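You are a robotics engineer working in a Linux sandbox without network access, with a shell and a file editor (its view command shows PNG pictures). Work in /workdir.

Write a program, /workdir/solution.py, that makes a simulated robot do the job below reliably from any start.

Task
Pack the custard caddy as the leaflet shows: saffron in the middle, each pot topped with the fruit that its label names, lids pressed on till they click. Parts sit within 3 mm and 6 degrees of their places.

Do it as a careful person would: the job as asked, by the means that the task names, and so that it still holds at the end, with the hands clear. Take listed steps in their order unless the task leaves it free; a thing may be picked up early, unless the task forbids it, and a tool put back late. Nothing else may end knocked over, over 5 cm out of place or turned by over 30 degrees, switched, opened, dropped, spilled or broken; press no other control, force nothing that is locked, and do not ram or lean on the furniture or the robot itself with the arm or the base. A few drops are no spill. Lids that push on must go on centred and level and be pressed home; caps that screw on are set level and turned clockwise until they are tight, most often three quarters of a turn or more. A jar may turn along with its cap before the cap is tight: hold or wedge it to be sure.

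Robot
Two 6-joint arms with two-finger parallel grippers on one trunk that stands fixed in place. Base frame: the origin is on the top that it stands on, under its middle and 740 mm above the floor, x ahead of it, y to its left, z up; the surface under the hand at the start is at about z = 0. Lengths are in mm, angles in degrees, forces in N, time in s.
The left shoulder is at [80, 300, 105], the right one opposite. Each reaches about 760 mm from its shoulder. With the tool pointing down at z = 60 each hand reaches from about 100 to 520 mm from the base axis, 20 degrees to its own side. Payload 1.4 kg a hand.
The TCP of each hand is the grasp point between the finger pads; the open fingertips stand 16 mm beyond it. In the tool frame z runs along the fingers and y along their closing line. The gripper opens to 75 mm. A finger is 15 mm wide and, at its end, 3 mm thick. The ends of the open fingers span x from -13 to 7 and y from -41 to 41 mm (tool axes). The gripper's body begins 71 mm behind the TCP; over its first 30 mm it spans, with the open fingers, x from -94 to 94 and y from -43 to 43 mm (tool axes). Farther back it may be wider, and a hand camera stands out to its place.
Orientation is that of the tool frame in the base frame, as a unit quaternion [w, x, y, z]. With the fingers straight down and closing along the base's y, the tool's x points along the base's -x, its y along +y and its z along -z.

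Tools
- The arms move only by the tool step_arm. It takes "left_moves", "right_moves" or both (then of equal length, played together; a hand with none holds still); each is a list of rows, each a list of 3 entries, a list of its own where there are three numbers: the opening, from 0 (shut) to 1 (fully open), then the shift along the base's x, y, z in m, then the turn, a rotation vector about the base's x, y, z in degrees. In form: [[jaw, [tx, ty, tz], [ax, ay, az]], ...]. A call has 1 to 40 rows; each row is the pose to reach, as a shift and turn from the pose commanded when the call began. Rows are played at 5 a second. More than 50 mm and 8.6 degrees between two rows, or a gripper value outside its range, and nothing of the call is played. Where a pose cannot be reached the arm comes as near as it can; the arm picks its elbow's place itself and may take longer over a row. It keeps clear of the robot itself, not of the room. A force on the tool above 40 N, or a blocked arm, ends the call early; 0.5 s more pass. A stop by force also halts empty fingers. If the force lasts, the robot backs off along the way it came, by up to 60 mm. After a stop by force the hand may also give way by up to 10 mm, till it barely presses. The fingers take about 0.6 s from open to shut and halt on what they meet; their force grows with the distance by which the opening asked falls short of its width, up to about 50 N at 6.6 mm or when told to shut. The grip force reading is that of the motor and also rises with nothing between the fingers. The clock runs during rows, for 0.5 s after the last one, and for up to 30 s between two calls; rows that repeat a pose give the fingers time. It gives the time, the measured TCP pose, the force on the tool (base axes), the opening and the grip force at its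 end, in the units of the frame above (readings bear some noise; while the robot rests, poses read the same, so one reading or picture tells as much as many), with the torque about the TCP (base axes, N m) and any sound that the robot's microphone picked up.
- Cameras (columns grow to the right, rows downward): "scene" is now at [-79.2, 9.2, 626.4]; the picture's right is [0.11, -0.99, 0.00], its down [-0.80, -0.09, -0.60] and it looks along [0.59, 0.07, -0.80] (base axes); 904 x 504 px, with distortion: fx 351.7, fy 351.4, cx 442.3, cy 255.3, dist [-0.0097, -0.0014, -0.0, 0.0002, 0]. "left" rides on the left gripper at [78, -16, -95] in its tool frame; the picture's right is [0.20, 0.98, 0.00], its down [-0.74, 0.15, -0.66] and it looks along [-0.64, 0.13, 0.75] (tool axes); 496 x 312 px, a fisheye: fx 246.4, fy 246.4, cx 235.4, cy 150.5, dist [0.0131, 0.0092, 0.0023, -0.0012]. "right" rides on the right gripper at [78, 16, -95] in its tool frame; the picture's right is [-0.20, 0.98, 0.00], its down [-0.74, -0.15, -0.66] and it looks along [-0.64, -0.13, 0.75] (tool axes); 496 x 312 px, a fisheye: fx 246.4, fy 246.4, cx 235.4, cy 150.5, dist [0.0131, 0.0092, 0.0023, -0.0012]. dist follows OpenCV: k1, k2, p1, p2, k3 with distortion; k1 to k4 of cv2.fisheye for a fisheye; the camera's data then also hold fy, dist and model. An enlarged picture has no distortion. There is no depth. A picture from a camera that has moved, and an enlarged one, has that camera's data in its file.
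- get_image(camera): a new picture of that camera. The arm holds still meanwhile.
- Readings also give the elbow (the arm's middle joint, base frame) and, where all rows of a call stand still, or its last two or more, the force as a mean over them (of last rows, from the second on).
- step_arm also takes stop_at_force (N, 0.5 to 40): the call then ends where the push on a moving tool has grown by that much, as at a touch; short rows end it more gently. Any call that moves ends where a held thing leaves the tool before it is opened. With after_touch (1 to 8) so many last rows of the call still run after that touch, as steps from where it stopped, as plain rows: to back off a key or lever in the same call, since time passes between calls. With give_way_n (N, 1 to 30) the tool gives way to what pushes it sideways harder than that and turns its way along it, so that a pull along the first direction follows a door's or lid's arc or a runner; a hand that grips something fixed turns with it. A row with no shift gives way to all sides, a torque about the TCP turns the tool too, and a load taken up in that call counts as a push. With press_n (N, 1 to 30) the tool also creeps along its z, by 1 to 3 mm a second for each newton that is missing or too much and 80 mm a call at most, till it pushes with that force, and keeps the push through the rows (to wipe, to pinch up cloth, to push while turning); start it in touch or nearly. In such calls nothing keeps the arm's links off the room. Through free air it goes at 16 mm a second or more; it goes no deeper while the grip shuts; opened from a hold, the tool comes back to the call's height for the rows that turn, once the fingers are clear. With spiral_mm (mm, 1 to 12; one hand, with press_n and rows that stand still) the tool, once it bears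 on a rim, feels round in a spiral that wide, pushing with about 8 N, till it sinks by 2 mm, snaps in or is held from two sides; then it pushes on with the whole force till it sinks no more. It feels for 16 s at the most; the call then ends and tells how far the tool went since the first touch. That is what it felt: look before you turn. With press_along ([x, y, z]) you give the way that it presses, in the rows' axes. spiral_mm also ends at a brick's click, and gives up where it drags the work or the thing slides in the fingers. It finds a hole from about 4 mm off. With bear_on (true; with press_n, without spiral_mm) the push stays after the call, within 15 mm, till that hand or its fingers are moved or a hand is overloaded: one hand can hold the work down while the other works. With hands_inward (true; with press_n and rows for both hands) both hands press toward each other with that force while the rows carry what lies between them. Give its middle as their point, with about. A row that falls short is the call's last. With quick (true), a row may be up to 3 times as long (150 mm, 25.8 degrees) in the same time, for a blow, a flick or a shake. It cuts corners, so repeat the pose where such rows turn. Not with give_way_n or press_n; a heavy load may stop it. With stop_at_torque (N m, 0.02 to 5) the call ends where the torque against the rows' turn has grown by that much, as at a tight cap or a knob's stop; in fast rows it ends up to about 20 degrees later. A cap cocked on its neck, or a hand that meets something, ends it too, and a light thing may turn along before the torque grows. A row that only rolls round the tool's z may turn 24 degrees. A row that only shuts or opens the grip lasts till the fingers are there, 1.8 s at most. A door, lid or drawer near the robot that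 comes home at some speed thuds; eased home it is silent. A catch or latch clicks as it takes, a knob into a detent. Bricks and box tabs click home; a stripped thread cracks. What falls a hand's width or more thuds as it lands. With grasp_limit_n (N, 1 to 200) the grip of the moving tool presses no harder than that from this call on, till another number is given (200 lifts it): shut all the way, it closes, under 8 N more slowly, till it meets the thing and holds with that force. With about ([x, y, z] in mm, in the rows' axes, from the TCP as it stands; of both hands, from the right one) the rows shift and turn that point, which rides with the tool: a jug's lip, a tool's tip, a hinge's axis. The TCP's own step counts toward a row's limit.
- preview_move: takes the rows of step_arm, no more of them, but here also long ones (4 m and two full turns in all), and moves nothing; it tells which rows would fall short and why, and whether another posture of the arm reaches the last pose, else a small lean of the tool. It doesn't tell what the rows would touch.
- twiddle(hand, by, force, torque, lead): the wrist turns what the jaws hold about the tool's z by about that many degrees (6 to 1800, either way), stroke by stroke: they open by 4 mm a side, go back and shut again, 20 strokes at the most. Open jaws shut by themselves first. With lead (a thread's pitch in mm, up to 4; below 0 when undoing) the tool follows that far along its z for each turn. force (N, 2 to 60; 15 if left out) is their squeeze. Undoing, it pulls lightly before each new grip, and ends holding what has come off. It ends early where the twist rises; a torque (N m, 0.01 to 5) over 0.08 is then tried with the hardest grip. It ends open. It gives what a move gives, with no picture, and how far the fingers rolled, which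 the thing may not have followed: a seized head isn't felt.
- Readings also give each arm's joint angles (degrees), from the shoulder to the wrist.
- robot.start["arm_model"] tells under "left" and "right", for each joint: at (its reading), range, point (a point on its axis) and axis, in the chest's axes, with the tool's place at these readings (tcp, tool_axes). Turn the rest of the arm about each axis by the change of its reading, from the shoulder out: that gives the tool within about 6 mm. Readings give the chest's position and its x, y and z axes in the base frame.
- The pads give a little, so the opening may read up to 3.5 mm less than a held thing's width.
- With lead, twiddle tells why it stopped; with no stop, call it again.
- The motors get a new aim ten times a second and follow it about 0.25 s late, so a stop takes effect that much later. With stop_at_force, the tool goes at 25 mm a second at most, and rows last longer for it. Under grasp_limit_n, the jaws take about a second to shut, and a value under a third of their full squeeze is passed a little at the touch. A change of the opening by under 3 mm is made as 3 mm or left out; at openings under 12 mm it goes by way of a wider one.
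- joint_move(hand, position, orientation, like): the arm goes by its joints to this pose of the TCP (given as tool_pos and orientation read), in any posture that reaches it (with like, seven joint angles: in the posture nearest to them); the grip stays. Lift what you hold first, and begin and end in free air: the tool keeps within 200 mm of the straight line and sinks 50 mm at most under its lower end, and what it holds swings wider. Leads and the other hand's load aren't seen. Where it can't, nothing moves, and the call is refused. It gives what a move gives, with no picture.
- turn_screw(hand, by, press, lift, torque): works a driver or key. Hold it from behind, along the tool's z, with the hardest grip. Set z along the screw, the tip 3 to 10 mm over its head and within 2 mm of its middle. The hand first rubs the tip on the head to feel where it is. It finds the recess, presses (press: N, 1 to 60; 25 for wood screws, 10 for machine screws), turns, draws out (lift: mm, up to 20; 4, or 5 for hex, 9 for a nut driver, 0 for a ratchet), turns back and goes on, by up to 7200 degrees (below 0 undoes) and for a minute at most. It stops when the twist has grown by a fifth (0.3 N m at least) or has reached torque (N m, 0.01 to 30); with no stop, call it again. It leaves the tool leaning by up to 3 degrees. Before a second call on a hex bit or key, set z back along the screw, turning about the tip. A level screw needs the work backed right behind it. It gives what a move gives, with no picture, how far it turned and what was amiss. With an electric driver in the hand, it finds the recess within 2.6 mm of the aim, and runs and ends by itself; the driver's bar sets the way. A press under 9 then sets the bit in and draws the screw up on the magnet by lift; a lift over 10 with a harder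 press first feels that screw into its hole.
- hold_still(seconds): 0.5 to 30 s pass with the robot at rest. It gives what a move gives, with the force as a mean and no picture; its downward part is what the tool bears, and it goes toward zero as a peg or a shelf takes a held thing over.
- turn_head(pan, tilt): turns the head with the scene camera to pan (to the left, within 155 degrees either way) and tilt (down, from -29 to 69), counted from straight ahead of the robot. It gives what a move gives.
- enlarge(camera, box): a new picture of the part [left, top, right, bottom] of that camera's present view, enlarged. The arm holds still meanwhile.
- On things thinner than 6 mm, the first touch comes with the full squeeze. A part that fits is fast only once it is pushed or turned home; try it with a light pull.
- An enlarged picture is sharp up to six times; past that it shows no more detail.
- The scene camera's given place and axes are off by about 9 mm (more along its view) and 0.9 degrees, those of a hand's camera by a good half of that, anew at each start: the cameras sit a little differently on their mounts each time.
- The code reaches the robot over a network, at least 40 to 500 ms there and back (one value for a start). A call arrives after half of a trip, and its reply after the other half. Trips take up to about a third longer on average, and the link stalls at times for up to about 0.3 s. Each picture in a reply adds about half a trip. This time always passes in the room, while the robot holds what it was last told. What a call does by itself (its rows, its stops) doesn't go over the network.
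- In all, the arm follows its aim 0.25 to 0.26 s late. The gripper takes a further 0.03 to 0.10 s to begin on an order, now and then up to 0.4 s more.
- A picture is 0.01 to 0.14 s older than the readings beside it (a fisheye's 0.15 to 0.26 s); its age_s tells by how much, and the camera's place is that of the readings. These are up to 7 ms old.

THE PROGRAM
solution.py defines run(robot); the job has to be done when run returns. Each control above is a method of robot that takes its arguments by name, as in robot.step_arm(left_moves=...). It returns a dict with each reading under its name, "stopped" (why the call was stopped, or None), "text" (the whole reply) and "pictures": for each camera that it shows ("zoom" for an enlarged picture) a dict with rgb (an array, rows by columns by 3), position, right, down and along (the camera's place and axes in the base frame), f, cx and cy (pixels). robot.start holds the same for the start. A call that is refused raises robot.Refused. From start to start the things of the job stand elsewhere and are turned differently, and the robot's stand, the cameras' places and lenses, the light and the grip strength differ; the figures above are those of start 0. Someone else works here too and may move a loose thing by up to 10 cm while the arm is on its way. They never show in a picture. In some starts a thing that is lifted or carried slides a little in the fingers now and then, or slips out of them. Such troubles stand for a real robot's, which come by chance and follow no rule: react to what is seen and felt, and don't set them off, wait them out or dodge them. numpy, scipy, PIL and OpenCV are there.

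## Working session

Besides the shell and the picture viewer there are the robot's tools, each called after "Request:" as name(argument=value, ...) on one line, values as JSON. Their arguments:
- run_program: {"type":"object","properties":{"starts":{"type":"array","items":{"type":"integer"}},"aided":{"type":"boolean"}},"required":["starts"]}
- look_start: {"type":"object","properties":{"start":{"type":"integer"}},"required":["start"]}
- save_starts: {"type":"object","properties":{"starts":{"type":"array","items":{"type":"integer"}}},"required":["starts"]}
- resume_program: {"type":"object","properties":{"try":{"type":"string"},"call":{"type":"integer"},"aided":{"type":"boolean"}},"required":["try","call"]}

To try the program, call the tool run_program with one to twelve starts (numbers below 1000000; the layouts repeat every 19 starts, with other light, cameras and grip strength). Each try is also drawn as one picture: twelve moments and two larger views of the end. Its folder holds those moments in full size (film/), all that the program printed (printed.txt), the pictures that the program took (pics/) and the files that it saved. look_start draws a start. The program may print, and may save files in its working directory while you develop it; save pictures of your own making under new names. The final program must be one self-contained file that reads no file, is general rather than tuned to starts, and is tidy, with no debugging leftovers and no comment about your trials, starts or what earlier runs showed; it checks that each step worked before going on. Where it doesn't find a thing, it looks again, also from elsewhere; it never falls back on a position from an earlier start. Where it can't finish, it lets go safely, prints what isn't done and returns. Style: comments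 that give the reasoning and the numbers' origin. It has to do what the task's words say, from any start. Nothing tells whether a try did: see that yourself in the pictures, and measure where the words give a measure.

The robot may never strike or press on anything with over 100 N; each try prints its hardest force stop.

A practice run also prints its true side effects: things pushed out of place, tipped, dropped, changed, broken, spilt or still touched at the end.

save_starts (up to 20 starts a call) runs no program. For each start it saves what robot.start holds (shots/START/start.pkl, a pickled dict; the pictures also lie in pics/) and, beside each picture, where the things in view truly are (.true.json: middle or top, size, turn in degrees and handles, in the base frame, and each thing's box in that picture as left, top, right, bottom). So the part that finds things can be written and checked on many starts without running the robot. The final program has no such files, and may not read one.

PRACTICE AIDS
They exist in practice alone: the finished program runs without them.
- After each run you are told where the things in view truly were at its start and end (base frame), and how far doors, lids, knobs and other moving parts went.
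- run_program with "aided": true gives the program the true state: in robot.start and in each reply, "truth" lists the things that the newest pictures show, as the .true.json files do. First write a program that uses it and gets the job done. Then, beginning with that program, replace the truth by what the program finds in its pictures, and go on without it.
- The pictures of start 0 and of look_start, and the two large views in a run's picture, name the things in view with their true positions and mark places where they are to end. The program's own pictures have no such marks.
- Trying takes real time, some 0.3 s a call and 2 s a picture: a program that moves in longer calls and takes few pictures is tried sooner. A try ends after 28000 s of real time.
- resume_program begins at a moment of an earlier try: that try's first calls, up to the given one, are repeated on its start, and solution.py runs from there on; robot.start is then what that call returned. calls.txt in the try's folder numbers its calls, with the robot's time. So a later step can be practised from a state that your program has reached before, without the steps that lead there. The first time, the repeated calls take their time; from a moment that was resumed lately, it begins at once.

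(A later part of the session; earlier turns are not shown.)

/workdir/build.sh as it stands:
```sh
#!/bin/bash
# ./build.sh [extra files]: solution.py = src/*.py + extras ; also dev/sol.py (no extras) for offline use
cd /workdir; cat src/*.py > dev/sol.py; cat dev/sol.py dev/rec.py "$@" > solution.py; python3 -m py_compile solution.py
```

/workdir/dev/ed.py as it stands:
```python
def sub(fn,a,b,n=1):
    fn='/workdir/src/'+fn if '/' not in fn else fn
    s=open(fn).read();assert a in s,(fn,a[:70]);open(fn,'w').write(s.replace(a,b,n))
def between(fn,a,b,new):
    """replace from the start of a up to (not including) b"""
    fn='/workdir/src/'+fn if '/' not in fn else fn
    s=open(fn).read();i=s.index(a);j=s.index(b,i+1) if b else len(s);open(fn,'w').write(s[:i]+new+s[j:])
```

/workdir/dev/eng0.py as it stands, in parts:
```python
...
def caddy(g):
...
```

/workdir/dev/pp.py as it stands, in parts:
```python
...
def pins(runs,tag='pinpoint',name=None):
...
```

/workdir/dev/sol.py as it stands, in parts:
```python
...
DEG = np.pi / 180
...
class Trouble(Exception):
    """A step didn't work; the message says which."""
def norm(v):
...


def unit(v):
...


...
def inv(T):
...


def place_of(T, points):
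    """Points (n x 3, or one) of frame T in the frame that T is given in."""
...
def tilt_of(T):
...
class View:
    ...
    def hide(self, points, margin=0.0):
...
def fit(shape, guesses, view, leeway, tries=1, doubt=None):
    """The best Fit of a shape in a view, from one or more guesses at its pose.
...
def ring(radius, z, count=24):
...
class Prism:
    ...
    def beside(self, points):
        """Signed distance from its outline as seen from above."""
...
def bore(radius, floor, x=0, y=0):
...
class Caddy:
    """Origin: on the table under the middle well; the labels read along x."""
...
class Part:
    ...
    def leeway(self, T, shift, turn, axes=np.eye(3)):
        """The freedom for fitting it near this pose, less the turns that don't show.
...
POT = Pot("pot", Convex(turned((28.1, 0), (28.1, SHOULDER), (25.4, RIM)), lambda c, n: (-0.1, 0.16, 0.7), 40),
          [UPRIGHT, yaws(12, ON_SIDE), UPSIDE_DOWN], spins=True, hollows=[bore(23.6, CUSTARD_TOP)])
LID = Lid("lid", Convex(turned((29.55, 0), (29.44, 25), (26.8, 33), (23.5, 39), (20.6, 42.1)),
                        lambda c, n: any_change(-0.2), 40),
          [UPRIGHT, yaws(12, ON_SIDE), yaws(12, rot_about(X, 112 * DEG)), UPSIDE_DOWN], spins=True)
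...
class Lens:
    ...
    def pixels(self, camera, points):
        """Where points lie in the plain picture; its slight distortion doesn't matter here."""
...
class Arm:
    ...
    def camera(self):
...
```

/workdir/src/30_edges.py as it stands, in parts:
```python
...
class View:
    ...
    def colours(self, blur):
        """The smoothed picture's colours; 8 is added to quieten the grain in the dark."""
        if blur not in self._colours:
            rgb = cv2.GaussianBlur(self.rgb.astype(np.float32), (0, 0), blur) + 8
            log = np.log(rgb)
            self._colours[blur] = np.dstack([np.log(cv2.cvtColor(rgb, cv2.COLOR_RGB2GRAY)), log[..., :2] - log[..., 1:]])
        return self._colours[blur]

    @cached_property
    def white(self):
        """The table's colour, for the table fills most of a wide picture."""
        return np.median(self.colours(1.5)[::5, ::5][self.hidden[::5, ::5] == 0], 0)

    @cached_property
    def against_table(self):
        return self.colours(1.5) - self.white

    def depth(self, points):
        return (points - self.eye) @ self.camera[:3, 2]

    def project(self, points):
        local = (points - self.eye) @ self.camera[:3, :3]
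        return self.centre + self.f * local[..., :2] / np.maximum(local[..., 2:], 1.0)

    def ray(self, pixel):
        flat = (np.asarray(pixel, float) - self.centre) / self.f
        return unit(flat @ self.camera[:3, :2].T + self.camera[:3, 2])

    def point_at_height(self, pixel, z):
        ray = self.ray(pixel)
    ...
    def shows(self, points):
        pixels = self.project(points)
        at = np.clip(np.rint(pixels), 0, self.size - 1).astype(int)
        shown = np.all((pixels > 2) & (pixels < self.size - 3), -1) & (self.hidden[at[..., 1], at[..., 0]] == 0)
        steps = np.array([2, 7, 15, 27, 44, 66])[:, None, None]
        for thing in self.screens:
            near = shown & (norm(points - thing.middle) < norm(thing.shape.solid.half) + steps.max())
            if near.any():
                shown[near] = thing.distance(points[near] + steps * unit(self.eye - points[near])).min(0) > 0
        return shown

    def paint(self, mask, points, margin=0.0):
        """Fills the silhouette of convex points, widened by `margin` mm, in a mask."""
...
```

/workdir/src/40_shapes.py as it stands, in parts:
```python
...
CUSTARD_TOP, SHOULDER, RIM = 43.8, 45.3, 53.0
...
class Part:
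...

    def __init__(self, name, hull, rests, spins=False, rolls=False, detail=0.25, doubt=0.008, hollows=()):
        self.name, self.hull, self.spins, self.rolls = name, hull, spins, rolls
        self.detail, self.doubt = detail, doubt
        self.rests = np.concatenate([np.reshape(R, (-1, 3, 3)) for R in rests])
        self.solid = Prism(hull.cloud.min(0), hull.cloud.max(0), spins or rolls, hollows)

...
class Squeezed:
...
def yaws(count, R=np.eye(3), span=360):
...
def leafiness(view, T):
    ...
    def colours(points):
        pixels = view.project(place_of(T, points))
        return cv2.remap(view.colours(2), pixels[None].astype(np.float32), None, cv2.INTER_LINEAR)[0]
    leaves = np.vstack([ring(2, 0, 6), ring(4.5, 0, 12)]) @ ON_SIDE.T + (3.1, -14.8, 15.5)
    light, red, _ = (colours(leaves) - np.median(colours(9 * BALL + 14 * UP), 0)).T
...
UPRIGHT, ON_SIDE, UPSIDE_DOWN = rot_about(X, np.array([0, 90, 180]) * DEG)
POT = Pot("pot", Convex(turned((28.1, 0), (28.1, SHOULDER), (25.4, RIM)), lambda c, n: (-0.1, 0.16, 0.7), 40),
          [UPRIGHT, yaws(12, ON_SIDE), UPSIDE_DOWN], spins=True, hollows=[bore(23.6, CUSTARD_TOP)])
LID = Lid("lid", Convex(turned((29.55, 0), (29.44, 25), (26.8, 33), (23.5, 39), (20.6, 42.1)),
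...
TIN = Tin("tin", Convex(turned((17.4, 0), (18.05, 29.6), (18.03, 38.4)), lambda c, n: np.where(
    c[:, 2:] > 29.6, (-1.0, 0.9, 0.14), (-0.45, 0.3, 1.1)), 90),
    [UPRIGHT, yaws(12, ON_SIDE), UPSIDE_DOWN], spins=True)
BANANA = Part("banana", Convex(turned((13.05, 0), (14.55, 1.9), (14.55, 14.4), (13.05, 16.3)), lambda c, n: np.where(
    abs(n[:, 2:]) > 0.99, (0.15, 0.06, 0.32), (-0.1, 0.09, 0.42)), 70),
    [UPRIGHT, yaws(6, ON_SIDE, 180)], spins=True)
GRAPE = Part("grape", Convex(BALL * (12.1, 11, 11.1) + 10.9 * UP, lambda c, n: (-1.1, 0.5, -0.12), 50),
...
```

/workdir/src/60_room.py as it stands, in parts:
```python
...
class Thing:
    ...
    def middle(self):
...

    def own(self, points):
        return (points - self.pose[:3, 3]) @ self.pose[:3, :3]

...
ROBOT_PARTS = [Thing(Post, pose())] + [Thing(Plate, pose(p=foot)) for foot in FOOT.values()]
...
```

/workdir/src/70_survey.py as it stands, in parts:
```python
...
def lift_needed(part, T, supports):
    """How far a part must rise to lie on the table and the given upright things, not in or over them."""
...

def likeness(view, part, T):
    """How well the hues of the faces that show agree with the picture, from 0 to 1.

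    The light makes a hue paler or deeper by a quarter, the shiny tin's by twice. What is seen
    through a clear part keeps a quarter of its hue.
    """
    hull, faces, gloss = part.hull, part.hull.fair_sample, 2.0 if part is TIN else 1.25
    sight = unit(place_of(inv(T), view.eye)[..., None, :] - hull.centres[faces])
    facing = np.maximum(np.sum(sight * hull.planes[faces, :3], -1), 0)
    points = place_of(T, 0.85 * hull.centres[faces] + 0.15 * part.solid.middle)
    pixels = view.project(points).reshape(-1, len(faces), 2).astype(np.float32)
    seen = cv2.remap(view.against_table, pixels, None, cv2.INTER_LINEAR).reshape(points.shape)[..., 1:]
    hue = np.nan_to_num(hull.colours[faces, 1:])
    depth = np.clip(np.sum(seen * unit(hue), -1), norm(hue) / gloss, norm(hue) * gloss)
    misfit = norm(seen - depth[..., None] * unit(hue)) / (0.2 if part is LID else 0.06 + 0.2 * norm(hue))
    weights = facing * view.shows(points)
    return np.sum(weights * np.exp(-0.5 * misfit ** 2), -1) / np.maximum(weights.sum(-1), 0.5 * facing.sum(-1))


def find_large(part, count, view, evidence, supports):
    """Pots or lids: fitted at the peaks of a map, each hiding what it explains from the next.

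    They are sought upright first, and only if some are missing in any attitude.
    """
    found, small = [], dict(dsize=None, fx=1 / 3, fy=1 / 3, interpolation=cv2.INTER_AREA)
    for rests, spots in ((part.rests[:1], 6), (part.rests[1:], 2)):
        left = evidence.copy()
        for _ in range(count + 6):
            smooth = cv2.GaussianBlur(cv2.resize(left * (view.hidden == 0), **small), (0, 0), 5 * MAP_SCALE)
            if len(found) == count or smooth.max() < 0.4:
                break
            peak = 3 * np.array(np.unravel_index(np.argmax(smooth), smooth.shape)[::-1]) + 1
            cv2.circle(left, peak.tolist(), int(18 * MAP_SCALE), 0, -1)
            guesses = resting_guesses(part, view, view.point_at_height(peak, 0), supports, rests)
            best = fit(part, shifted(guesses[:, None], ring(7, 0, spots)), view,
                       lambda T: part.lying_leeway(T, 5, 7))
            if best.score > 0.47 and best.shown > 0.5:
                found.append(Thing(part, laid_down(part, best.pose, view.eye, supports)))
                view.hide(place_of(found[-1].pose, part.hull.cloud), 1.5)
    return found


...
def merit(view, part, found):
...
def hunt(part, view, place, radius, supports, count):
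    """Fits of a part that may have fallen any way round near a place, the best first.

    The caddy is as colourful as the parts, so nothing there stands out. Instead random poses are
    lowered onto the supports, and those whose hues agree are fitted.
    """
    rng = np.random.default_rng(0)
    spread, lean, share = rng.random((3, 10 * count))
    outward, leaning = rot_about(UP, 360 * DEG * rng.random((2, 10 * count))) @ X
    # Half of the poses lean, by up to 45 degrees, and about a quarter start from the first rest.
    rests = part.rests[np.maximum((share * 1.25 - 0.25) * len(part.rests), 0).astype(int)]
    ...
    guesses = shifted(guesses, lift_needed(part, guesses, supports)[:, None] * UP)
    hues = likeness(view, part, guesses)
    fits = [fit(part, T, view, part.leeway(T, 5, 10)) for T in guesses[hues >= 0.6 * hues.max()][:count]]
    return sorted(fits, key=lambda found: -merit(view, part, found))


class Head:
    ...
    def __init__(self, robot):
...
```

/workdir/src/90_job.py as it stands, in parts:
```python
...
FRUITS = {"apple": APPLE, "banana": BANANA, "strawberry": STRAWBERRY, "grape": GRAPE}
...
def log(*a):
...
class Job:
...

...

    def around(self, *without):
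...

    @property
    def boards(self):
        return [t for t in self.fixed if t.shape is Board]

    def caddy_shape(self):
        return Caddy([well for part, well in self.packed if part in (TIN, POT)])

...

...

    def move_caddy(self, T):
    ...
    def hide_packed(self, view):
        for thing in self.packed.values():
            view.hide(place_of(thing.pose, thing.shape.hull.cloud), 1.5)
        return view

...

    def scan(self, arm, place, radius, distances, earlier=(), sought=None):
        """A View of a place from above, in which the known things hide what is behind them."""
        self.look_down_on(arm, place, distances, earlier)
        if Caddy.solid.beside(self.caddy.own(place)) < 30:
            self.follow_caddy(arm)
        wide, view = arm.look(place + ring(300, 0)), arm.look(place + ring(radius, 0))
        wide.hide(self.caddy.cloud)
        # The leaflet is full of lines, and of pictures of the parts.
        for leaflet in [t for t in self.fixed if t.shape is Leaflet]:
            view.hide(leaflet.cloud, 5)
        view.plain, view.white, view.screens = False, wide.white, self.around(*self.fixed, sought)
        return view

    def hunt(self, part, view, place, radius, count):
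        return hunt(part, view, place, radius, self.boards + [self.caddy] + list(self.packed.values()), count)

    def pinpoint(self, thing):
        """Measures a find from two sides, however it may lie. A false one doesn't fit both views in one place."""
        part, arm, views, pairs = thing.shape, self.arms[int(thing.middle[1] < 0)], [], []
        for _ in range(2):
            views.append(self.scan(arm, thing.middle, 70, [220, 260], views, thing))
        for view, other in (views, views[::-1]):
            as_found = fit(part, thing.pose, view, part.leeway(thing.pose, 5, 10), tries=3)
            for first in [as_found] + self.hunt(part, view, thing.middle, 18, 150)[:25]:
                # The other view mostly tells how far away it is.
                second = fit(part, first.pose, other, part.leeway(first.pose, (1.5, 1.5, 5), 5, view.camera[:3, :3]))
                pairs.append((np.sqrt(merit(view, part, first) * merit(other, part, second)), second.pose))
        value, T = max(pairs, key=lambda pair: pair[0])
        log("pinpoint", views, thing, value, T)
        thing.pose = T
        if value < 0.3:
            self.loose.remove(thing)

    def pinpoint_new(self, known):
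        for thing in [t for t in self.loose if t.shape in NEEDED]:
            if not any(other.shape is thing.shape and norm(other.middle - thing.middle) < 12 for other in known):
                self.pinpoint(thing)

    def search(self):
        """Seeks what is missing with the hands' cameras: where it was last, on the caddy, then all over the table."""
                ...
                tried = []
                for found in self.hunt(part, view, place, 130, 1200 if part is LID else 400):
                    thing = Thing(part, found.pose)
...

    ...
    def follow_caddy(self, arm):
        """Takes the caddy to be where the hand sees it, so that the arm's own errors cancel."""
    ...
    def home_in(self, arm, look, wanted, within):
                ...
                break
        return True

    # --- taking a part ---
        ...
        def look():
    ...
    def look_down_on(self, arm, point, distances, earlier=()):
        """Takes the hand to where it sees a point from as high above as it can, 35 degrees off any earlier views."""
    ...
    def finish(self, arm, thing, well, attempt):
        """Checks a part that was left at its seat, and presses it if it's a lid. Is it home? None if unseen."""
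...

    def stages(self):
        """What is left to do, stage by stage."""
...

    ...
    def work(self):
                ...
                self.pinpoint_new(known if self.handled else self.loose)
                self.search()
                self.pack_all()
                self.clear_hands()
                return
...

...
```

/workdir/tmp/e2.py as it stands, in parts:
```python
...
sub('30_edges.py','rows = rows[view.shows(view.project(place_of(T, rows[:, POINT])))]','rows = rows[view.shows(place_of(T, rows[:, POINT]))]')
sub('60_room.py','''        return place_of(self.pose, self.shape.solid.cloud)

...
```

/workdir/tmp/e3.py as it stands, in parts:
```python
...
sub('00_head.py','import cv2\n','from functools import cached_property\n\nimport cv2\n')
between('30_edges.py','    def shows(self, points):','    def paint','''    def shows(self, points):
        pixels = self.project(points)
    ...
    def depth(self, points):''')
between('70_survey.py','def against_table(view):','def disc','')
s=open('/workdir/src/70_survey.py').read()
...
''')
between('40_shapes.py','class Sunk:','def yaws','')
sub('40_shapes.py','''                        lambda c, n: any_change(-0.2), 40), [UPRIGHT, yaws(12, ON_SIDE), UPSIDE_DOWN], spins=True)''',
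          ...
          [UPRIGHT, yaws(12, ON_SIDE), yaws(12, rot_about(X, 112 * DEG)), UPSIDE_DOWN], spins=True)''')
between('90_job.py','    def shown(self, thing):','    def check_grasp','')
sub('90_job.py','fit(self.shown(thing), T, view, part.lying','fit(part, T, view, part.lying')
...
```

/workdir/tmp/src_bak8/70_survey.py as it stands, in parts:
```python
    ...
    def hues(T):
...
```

```bash
cd /workdir/dev && python3 - <<'E'
from ed import *
between('90_job.py','    def scan(','    def pinpoint_new(','''    def scan(self, arm, place, radius, distances, earlier=(), sought=None):
        """A View of a place from above, less the known things. A part may lie on the caddy and its pots, though."""
        self.look_down_on(arm, place, distances, earlier)
        if Caddy.solid.beside(self.caddy.own(place)) < 30:
            self.follow_caddy(arm)
        wide, view = arm.look(place + ring(300, 0)), arm.look(place + ring(radius, 0))
        wide.hide(self.caddy.cloud)
        view.plain, view.white = False, wide.white
        view.screens = [self.caddy] + [thing for thing in self.packed.values() if thing.shape is POT]
        for thing in self.around(*ROBOT_PARTS, *self.boards, *view.screens, sought):
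            view.hide(thing.outline, 2)
        return view

    @property
    def supports(self):
        return self.boards + [self.caddy] + list(self.packed.values())

    def pinpoint(self, thing):
        """Measures a find from two sides, however it may lie. A false one doesn't fit both views in one place."""
        part, arm, views, pairs = thing.shape, self.arms[int(thing.middle[1] < 0)], [], []
        for _ in range(2):
            views.append(self.scan(arm, thing.middle, 70, [220, 260], views, thing))
        for view, other in (views, views[::-1]):
            as_found = fit(part, thing.pose, view, part.leeway(thing.pose, 5, 10), tries=3)
            for first in [as_found] + hunt(part, view, thing.middle, 24, self.supports, 200)[:25]:
                # The other view mostly tells how far away it is.
                second = fit(part, first.pose, other, part.leeway(first.pose, (1.5, 1.5, 5), 5, view.camera[:3, :3]))
                sunk = max(lift_needed(part, second.pose, self.supports) - 5, 0)
                pairs.append((np.sqrt(merit(view, part, first) * merit(other, part, second)) / (1 + sunk / 10), second.pose))
        value, T = max(pairs, key=lambda pair: pair[0])
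        log("pinpoint", views, thing, value, T)
        thing.pose = T
        # True parts come to 0.4 or more, false ones to 0.3 at most.
        if value < 0.34:
            self.loose.remove(thing)

''')
sub('90_job.py','for found in self.hunt(part, view, place, 130, 1200 if part is LID else 400):','for found in hunt(part, view, place, 130, self.supports, 1200 if part is LID else 400):')
sub('60_room.py','''    def own(self, points):''','''    @property
    def outline(self):
        """Points whose hull is its shape, closer than the solid's where that is known."""
        return place_of(self.pose, getattr(self.shape, "hull", self.shape.solid).cloud)

    def own(self, points):''')
sub('90_job.py','view.hide(place_of(thing.pose, thing.shape.hull.cloud), 1.5)','view.hide(thing.outline, 1.5)',5)
sub('70_survey.py','view.hide(place_of(found[-1].pose, part.hull.cloud), 1.5)','view.hide(found[-1].outline, 1.5)')
sub('90_job.py','''    def stages(self):''','''    def recheck(self):
        """Whatever went wrong may have shifted a fruit that has no lid over it yet."""
        for well, part in FRUITS.items():
            if (part, well) in self.packed and (LID, well) not in self.packed:
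                thing = self.packed.pop((part, well))
                self.loose.append(thing)
                if self.finish(self.arms[int(thing.middle[1] < 0)], thing, well, 4) is not False:
                    self.count_in(thing, well)

    def count_in(self, thing, well):
        self.loose.remove(thing)
        self.packed[thing.shape, well] = thing
        self.move_caddy(self.caddy.pose)
        for arm in self.arms:
            arm.clicked = False

    def stages(self):''')
between('90_job.py','''                self.loose.remove(thing)
                self.packed[part, well] = thing''','''                return True
        raise Trouble("the %s doesn't come''','''                self.count_in(thing, well)
''')
sub('90_job.py','''                self.search()
''','''                self.search()
                self.recheck()
''')
E
cd ..; ./build.sh; cd dev; cat > pp3.py <<'E'
# replay the search's hunt offline on 'fallen' views: rank of the true thing
from pp import *
import collections
names=sys.argv[2].split(',');seen=collections.Counter()
for e in pins([int(x) for x in sys.argv[1].split(',')],'fallen',name=names):
    part=e['part'];v=e['views'][0];near=[(p,t) for p,t in e['truths'] if norm((p-e['place'])[:2])<135 and not any(norm(s.middle-p)<12 for s in v.screens if s.shape is part)]
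    key=(part.name,e['id'].split(':')[0],tuple(tuple((p/20).round()) for p,t in near));seen[key]+=1
    if seen[key]>2 or not near or (len(sys.argv)>3 and not e['id'].startswith(sys.argv[3])): continue
    old=v.screens;v.screens=[t for t in old if t.shape is Caddy or (t.shape is POT and any(norm(t.middle-s.middle)<3 for s in e['sup']))]
    for t in old:
        if t not in v.screens: v.hide(t.outline,2)
    t0=time.time();L=hunt(part,v,e['place'],130,e['sup'],1200 if part is LID else 400);tried=[];out=''
    for f in L:
        m=place_of(f.pose,part.solid.middle)
        if len(tried)==4: break
        if all(norm(m-x)>25 for x in tried): tried.append(m);out+=' %.2f(off %.0f t%.0f)'%(merit(v,part,f),min(norm(m-p) for p,t in near),tilt_of(f.pose)/DEG)
    print(part.name,e['id'],[(p.round().tolist(),t) for p,t in near],'%.0fs'%(time.time()-t0),out,flush=True)
E
(timeout 560 python3 pp3.py 36,37 tin,pot,apple,grape,strawberry,banana > ../tmp/pp_a.txt 2>&1 &) ; timeout 560 python3 pp3.py 36,37 lid > ../tmp/pp_b.txt 2>&1; cat ../tmp/pp_b.txt ../tmp/pp_a.txt | cut -c1-200
```

```text
lid 37_230:578 [([466.0, -57.0, 29.0], 112)] 80s  0.62(off 188 t83) 0.61(off 224 t83) 0.58(off 204 t84) 0.55(off 184 t82)
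lid 37_231:573 [([325.0, 40.0, 71.0], 41)] 101s  0.40(off 51 t104) 0.37(off 104 t94) 0.37(off 85 t94) 0.35(off 123 t87)
lid 37_231:581 [([326.0, 42.0, 71.0], 41)] 88s  0.40(off 51 t104) 0.37(off 101 t94) 0.36(off 83 t94) 0.35(off 84 t90)
lid 37_235:492 [([432.0, 6.0, 29.0], 106)] 44s  0.40(off 120 t82) 0.38(off 15 t20) 0.36(off 24 t25) 0.34(off 233 t107)
lid 37_235:529 [([430.0, 8.0, 28.0], 106), ([422.0, 86.0, 31.0], 118)] 47s  0.54(off 1 t106) 0.40(off 144 t88) 0.37(off 47 t81) 0.36(off 32 t107)
lid 37_235:537 [([432.0, 6.0, 29.0], 106), ([424.0, 84.0, 32.0], 118)] 56s  0.54(off 4 t106) 0.39(off 144 t88) 0.38(off 33 t107) 0.36(off 121 t112)
lid 37_235:819 [([248.0, 104.0, 46.0], 40)] 68s  0.48(off 69 t85) 0.47(off 113 t103) 0.46(off 77 t102) 0.45(off 88 t85)
lid 37_235:827 [([249.0, 105.0, 46.0], 40)] 64s  0.48(off 113 t103) 0.48(off 69 t84) 0.46(off 77 t102) 0.46(off 68 t85)
apple 36_225:421 [([353.0, -166.0, 69.0], 15)] 12s  0.63(off 5 t3) 0.30(off 59 t50) 0.27(off 81 t48) 0.23(off 22 t33)
apple 36_225:461 [([356.0, -164.0, 65.0], 0)] 13s  0.67(off 4 t2) 0.31(off 58 t56) 0.21(off 49 t24) 0.21(off 28 t32)
grape 36_225:526 [([266.0, -197.0, 40.0], 0)] 10s  0.74(off 6 t0) 0.51(off 24 t0)
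pot 37_226:172 [([353.0, 57.0, 56.0], 0)] 24s  0.63(off 1 t0) 0.50(off 98 t31) 0.39(off 88 t23) 0.36(off 25 t50)
pot 37_228:208 [([306.0, 93.0, 46.0], 66)] 28s  0.55(off 123 t32) 0.51(off 87 t21) 0.48(off 12 t168) 0.42(off 101 t2)
pot 37_228:246 [([303.0, 95.0, 46.0], 31)] 18s  0.51(off 87 t136) 0.45(off 6 t141) 0.39(off 109 t34) 0.38(off 127 t12)
strawberry 37_228:457 [([238.0, -28.0, 42.0], 0)] 8s  0.82(off 1 t0) 0.30(off 117 t0)
pot 37_229:236 [([275.0, -60.0, 47.0], 36)] 36s  0.52(off 88 t30) 0.49(off 29 t169) 0.49(off 74 t32) 0.41(off 118 t12)
banana 37_229:338 [([338.0, -11.0, 36.0], 180)] 14s  0.71(off 8 t8) 0.27(off 28 t83) 0.27(off 72 t96) 0.23(off 128 t61)
pot 37_230:112 [([385.0, -61.0, 44.0], 17)] 33s  0.60(off 6 t19) 0.36(off 33 t22) 0.30(off 87 t4) 0.25(off 30 t79)
pot 37_230:176 [([344.0, 78.0, 56.0], 0)] 30s  0.59(off 7 t30) 0.50(off 121 t33) 0.34(off 32 t129) 0.25(off 114 t23)
banana 37_230:368 [([379.0, -71.0, 70.0], 132)] 14s  0.55(off 2 t69) 0.28(off 136 t89) 0.24(off 125 t73) 0.18(off 93 t78)
banana 37_230:377 [([379.0, -74.0, 69.0], 132)] 11s  0.54(off 4 t110) 0.33(off 150 t124) 0.30(off 136 t86) 0.19(off 82 t80)
grape 37_230:535 [([281.0, -58.0, 66.0], 138)] 7s  0.67(off 4 t0)
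pot 37_231:108 [([446.0, 90.0, 56.0], 0)] 7s  0.60(off 2 t0) 0.47(off 34 t157) 0.21(off 36 t143) 0.17(off 44 t77)
pot 37_231:197 [([352.0, 68.0, 56.0], 0)] 21s  0.66(off 3 t0) 0.43(off 108 t11) 0.37(off 91 t134) 0.37(off 40 t105)
apple 37_231:285 [([374.0, -65.0, 40.0], 0)] 9s  0.52(off 4 t7) 0.23(off 50 t29) 0.19(off 118 t6) 0.19(off 79 t64)
tin 37_233:90 [([317.0, 40.0, 48.0], 0)] 13s  0.53(off 3 t4) 0.49(off 59 t152) 0.41(off 78 t110) 0.40(off 131 t131)
tin 37_233:99 [([318.0, 42.0, 49.0], 0)] 12s  0.56(off 2 t1) 0.49(off 59 t152) 0.43(off 130 t130) 0.41(off 78 t111)
apple 37_233:593 [([289.0, -5.0, 66.0], 0)] 9s  0.47(off 2 t2) 0.38(off 84 t28) 0.29(off 58 t11) 0.28(off 121 t51)
apple 37_233:635 [([289.0, -5.0, 67.0], 0)] 5s  0.54(off 1 t1) 0.31(off 132 t52) 0.30(off 116 t49) 0.28(off 146 t48)
tin 37_234:89 [([387.0, -101.0, 30.0], 0)] 13s  0.56(off 14 t9) 0.42(off 101 t102) 0.37(off 133 t102) 0.34(off 102 t102)
tin 37_234:95 [([387.0, -101.0, 30.0], 0)] 13s  0.56(off 14 t9) 0.42(off 101 t102) 0.37(off 133 t102) 0.34(off 102 t102)
banana 37_234:830 [([448.0, 89.0, 37.0], 180)] 10s  0.65(off 5 t2) 0.49(off 34 t94) 0.35(off 28 t66) 0.31(off 47 t79)
pot 37_235:195 [([348.0, 94.0, 49.0], 36)] 17s  0.60(off 84 t24) 0.55(off 26 t20) 0.40(off 3 t65) 0.32(off 39 t87)
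pot 37_235:203 [([347.0, 95.0, 48.0], 36)] 20s  0.60(off 85 t24) 0.53(off 25 t18) 0.41(off 3 t66) 0.38(off 94 t28)
grape 37_235:427 [([272.0, -31.0, 39.0], 0)] 8s  0.76(off 3 t0)

pot true  0.51 was 0.45 37_234:605 off 1 t88/90 lift 1 [382. 396.  39.]
pot true  0.56 was 0.46 37_234:690 off 1 t34/34 lift 2 [333. 217.  36.]
banana true  0.72 was 0.59 37_234:838 off 1 t2/180 lift -0 [449.  90.  38.]
strawberry true  0.67 was 0.60 37_234:897 off 4 t0/50 lift 3 [217.  -8.  12.]
pot true  0.53 was 0.39 37_235:141 off 2 t1/0 lift 0 [295. 271.  37.]
pot FALSE 0.27 was 0.21 37_235:203 off 93 t15/36 lift 34 [342.   3.  61.]
pot true  0.64 was 0.57 37_235:211 off 1 t36/36 lift 1 [349.  95.  48.]
apple true  0.60 was 0.59 37_235:295 off 5 t1/115 lift 1 [431. -32.  10.]
grape true  0.55 was 0.47 37_235:435 off 1 t0/0 lift -0 [273. -31.  39.]
```

```bash
cd /workdir/dev && python3 - <<'E'
from ed import *
between('70_survey.py','def likeness(','def find_large(','''def likeness(view, part, T):
    """How well the hues of the faces that show agree with the picture, from 0 to 1."""
    hull, faces = part.hull, part.hull.fair_sample
    sight = unit(place_of(inv(T), view.eye)[..., None, :] - hull.centres[faces])
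    facing = np.maximum(np.sum(sight * hull.planes[faces, :3], -1), 0)
    points = place_of(T, 0.85 * hull.centres[faces] + 0.15 * part.solid.middle)
    seen = view.sample(view.against_table, points)[..., 1:]
    if part is LID:
        # The clear dome makes the caddy pale and the table a little blue.
        agreement = np.where(view.sample(view.screened, points), np.exp(-0.5 * (norm(seen) / 0.2) ** 2),
                             np.clip(0.5 - seen.sum(-1) / 0.1, 0, 1))
    else:
        # The light makes a hue paler or deeper, that of the shiny tin most of all.
        hue, gloss = hull.colours[faces, 1:], 2.0 if part is TIN else 1.4
        depth = np.clip(np.sum(seen * unit(hue), -1), norm(hue) / gloss, norm(hue) * gloss)
        agreement = np.exp(-0.5 * (norm(seen - depth[..., None] * unit(hue)) / part.hue_spread) ** 2)
    weights = facing * view.shows(points)
    return np.sum(weights * agreement, -1) / np.maximum(weights.sum(-1), 0.5 * facing.sum(-1))


''')
sub('70_survey.py','''    hues = likeness(view, part, guesses)
    fits = [fit(part, T, view, part.leeway(T, 5, 10)) for T in guesses[hues >= 0.6 * hues.max()][:count]]
''','''    guesses = guesses[np.argsort(-likeness(view, part, guesses))[:count]]
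    fits = [fit(part, T, view, part.leeway(T, 5, 10)) for T in guesses]
''')
sub('70_survey.py','and those whose hues agree are fitted.','and the tenth of them whose hues agree best is fitted.')
sub('30_edges.py','''    def depth(self, points):''','''    @cached_property
    def screened(self):
        """The silhouettes of the screens."""
        mask = 0 * self.hidden
        for thing in self.screens:
            self.paint(mask, thing.outline)
        return mask

    def sample(self, image, points):
        """The values of an image the size of this view where it shows the points."""
        x, y = np.moveaxis(np.clip(np.rint(self.project(points)), 0, self.size - 1).astype(int), -1, 0)
        return image[y, x]

    def depth(self, points):''')
sub('30_edges.py','''        at = np.clip(np.rint(pixels), 0, self.size - 1).astype(int)
        shown = np.all((pixels > 2) & (pixels < self.size - 3), -1) & (self.hidden[at[..., 1], at[..., 0]] == 0)
''','''        shown = np.all((pixels > 2) & (pixels < self.size - 3), -1) & (self.sample(self.hidden, points) == 0)
''')
sub('40_shapes.py','''        pixels = view.project(place_of(T, points))
        return cv2.remap(view.colours(2), pixels[None].astype(np.float32), None, cv2.INTER_LINEAR)[0]
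''','''        return view.sample(view.colours(2), place_of(T, points))
''')
sub('40_shapes.py','''    def __init__(self, name, hull, rests, spins=False, rolls=False, detail=0.25, doubt=0.008, hollows=()):
        self.name, self.hull, self.spins, self.rolls = name, hull, spins, rolls
        self.detail, self.doubt = detail, doubt
''','''    def __init__(self, name, hull, rests, spins=False, rolls=False, detail=0.25, doubt=0.008, hue_spread=0.17,
                 hollows=()):
        self.name, self.hull, self.spins, self.rolls = name, hull, spins, rolls
        self.detail, self.doubt, self.hue_spread = detail, doubt, hue_spread
''')
sub('40_shapes.py','spins=True, hollows=[bore(23.6, CUSTARD_TOP)])','spins=True, hue_spread=0.09, hollows=[bore(23.6, CUSTARD_TOP)])')
sub('40_shapes.py','''    [UPRIGHT, yaws(6, ON_SIDE, 180)], spins=True)''','''    [UPRIGHT, yaws(6, ON_SIDE, 180)], spins=True, hue_spread=0.09)''')
sub('40_shapes.py','''    [UPRIGHT, yaws(12, ON_SIDE), UPSIDE_DOWN], spins=True)
BANANA''','''    [UPRIGHT, yaws(12, ON_SIDE), UPSIDE_DOWN], spins=True, hue_spread=0.22)
BANANA''')
E
cd ..; ./build.sh; cd dev; (timeout 570 python3 pp3.py 36,37 pot,tin,banana,apple > ../tmp/pp_a.txt 2>&1 &) ; timeout 570 python3 pp3.py 36,37 lid > ../tmp/pp_b.txt 2>&1; cat ../tmp/pp_b.txt ../tmp/pp_a.txt | cut -c1-200
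```

```text
lid 37_230:578 [([466.0, -57.0, 29.0], 112)] 61s  0.50(off 3 t115) 0.35(off 32 t112) 0.27(off 66 t108) 0.27(off 208 t83)
lid 37_231:573 [([325.0, 40.0, 71.0], 41)] 70s  0.40(off 51 t104) 0.34(off 20 t20) 0.24(off 26 t85) 0.24(off 136 t92)
lid 37_231:581 [([326.0, 42.0, 71.0], 41)] 69s  0.40(off 51 t104) 0.34(off 20 t27) 0.26(off 24 t86) 0.24(off 135 t92)
lid 37_235:492 [([432.0, 6.0, 29.0], 106)] 55s  0.39(off 2 t110) 0.31(off 32 t157) 0.21(off 61 t158) 0.19(off 177 t98)
lid 37_235:529 [([430.0, 8.0, 28.0], 106), ([422.0, 86.0, 31.0], 118)] 62s  0.43(off 8 t118) 0.32(off 3 t106) 0.31(off 50 t111) 0.31(off 22 t112)
lid 37_235:537 [([432.0, 6.0, 29.0], 106), ([424.0, 84.0, 32.0], 118)] 64s  0.43(off 8 t118) 0.34(off 6 t102) 0.34(off 23 t157) 0.25(off 51 t107)
lid 37_235:819 [([248.0, 104.0, 46.0], 40)] 67s  0.45(off 41 t9) 0.29(off 71 t69) 0.24(off 99 t96) 0.22(off 75 t96)
lid 37_235:827 [([249.0, 105.0, 46.0], 40)] 65s  0.45(off 41 t18) 0.28(off 60 t86) 0.27(off 67 t122) 0.26(off 101 t96)
apple 36_225:421 [([353.0, -166.0, 69.0], 15)] 15s  0.60(off 5 t3) 0.45(off 59 t50) 0.41(off 81 t48) 0.37(off 75 t51)
apple 36_225:461 [([356.0, -164.0, 65.0], 0)] 15s  0.67(off 4 t2) 0.46(off 58 t56) 0.41(off 78 t52) 0.37(off 71 t58)
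pot 37_226:172 [([353.0, 57.0, 56.0], 0)] 22s  0.64(off 2 t0) 0.48(off 98 t31) 0.40(off 23 t24) 0.35(off 88 t23)
pot 37_228:208 [([306.0, 93.0, 46.0], 66)] 22s  0.54(off 123 t32) 0.51(off 87 t21) 0.49(off 22 t15) 0.42(off 101 t2)
pot 37_228:246 [([303.0, 95.0, 46.0], 31)] 23s  0.50(off 87 t136) 0.39(off 114 t153) 0.34(off 3 t16) 0.33(off 77 t9)
pot 37_229:236 [([275.0, -60.0, 47.0], 36)] 22s  0.51(off 88 t30) 0.49(off 107 t150) 0.45(off 6 t111) 0.42(off 74 t32)
banana 37_229:338 [([338.0, -11.0, 36.0], 180)] 17s  0.72(off 8 t8) 0.22(off 53 t90) 0.19(off 99 t85) 0.19(off 28 t83)
pot 37_230:112 [([385.0, -61.0, 44.0], 17)] 21s  0.57(off 6 t20) 0.29(off 24 t50) 0.28(off 33 t22) 0.16(off 30 t79)
pot 37_230:176 [([344.0, 78.0, 56.0], 0)] 19s  0.63(off 7 t30) 0.49(off 121 t33) 0.30(off 32 t129) 0.23(off 32 t145)
banana 37_230:368 [([379.0, -71.0, 70.0], 132)] 18s  0.53(off 2 t69) 0.20(off 90 t131) 0.15(off 152 t54) 0.14(off 136 t89)
banana 37_230:377 [([379.0, -74.0, 69.0], 132)] 18s  0.52(off 4 t110) 0.16(off 136 t86) 0.14(off 150 t124) 0.13(off 83 t42)
pot 37_231:108 [([446.0, 90.0, 56.0], 0)] 19s  0.60(off 2 t0) 0.53(off 38 t25) 0.16(off 28 t118) 0.15(off 56 t117)
pot 37_231:197 [([352.0, 68.0, 56.0], 0)] 22s  0.66(off 1 t0) 0.44(off 98 t36) 0.36(off 58 t162) 0.35(off 30 t45)
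apple 37_231:285 [([374.0, -65.0, 40.0], 0)] 17s  0.54(off 4 t7) 0.31(off 84 t22) 0.26(off 119 t37) 0.25(off 118 t6)
tin 37_233:90 [([317.0, 40.0, 48.0], 0)] 19s  0.52(off 2 t1) 0.42(off 59 t152) 0.39(off 77 t78) 0.34(off 63 t99)
tin 37_233:99 [([318.0, 42.0, 49.0], 0)] 19s  0.53(off 2 t1) 0.44(off 55 t149) 0.39(off 69 t80) 0.34(off 65 t97)
apple 37_233:593 [([289.0, -5.0, 66.0], 0)] 19s  0.55(off 17 t27) 0.39(off 53 t57) 0.38(off 84 t28) 0.36(off 125 t52)
apple 37_233:635 [([289.0, -5.0, 67.0], 0)] 18s  0.49(off 1 t1) 0.40(off 113 t38) 0.38(off 132 t52) 0.35(off 146 t48)
tin 37_234:89 [([387.0, -101.0, 30.0], 0)] 16s  0.53(off 14 t9) 0.38(off 101 t102) 0.31(off 133 t102) 0.28(off 102 t102)
tin 37_234:95 [([387.0, -101.0, 30.0], 0)] 16s  0.53(off 14 t9) 0.38(off 101 t102) 0.31(off 133 t102) 0.28(off 102 t102)
banana 37_234:830 [([448.0, 89.0, 37.0], 180)] 17s  0.66(off 5 t2) 0.62(off 34 t14) 0.28(off 135 t36) 0.23(off 59 t81)
pot 37_235:195 [([348.0, 94.0, 49.0], 36)] 18s  0.58(off 84 t24) 0.52(off 26 t20) 0.39(off 3 t65) 0.29(off 92 t24)
pot 37_235:203 [([347.0, 95.0, 48.0], 36)] 21s  0.58(off 85 t24) 0.51(off 25 t18) 0.40(off 3 t66) 0.37(off 94 t28)
```

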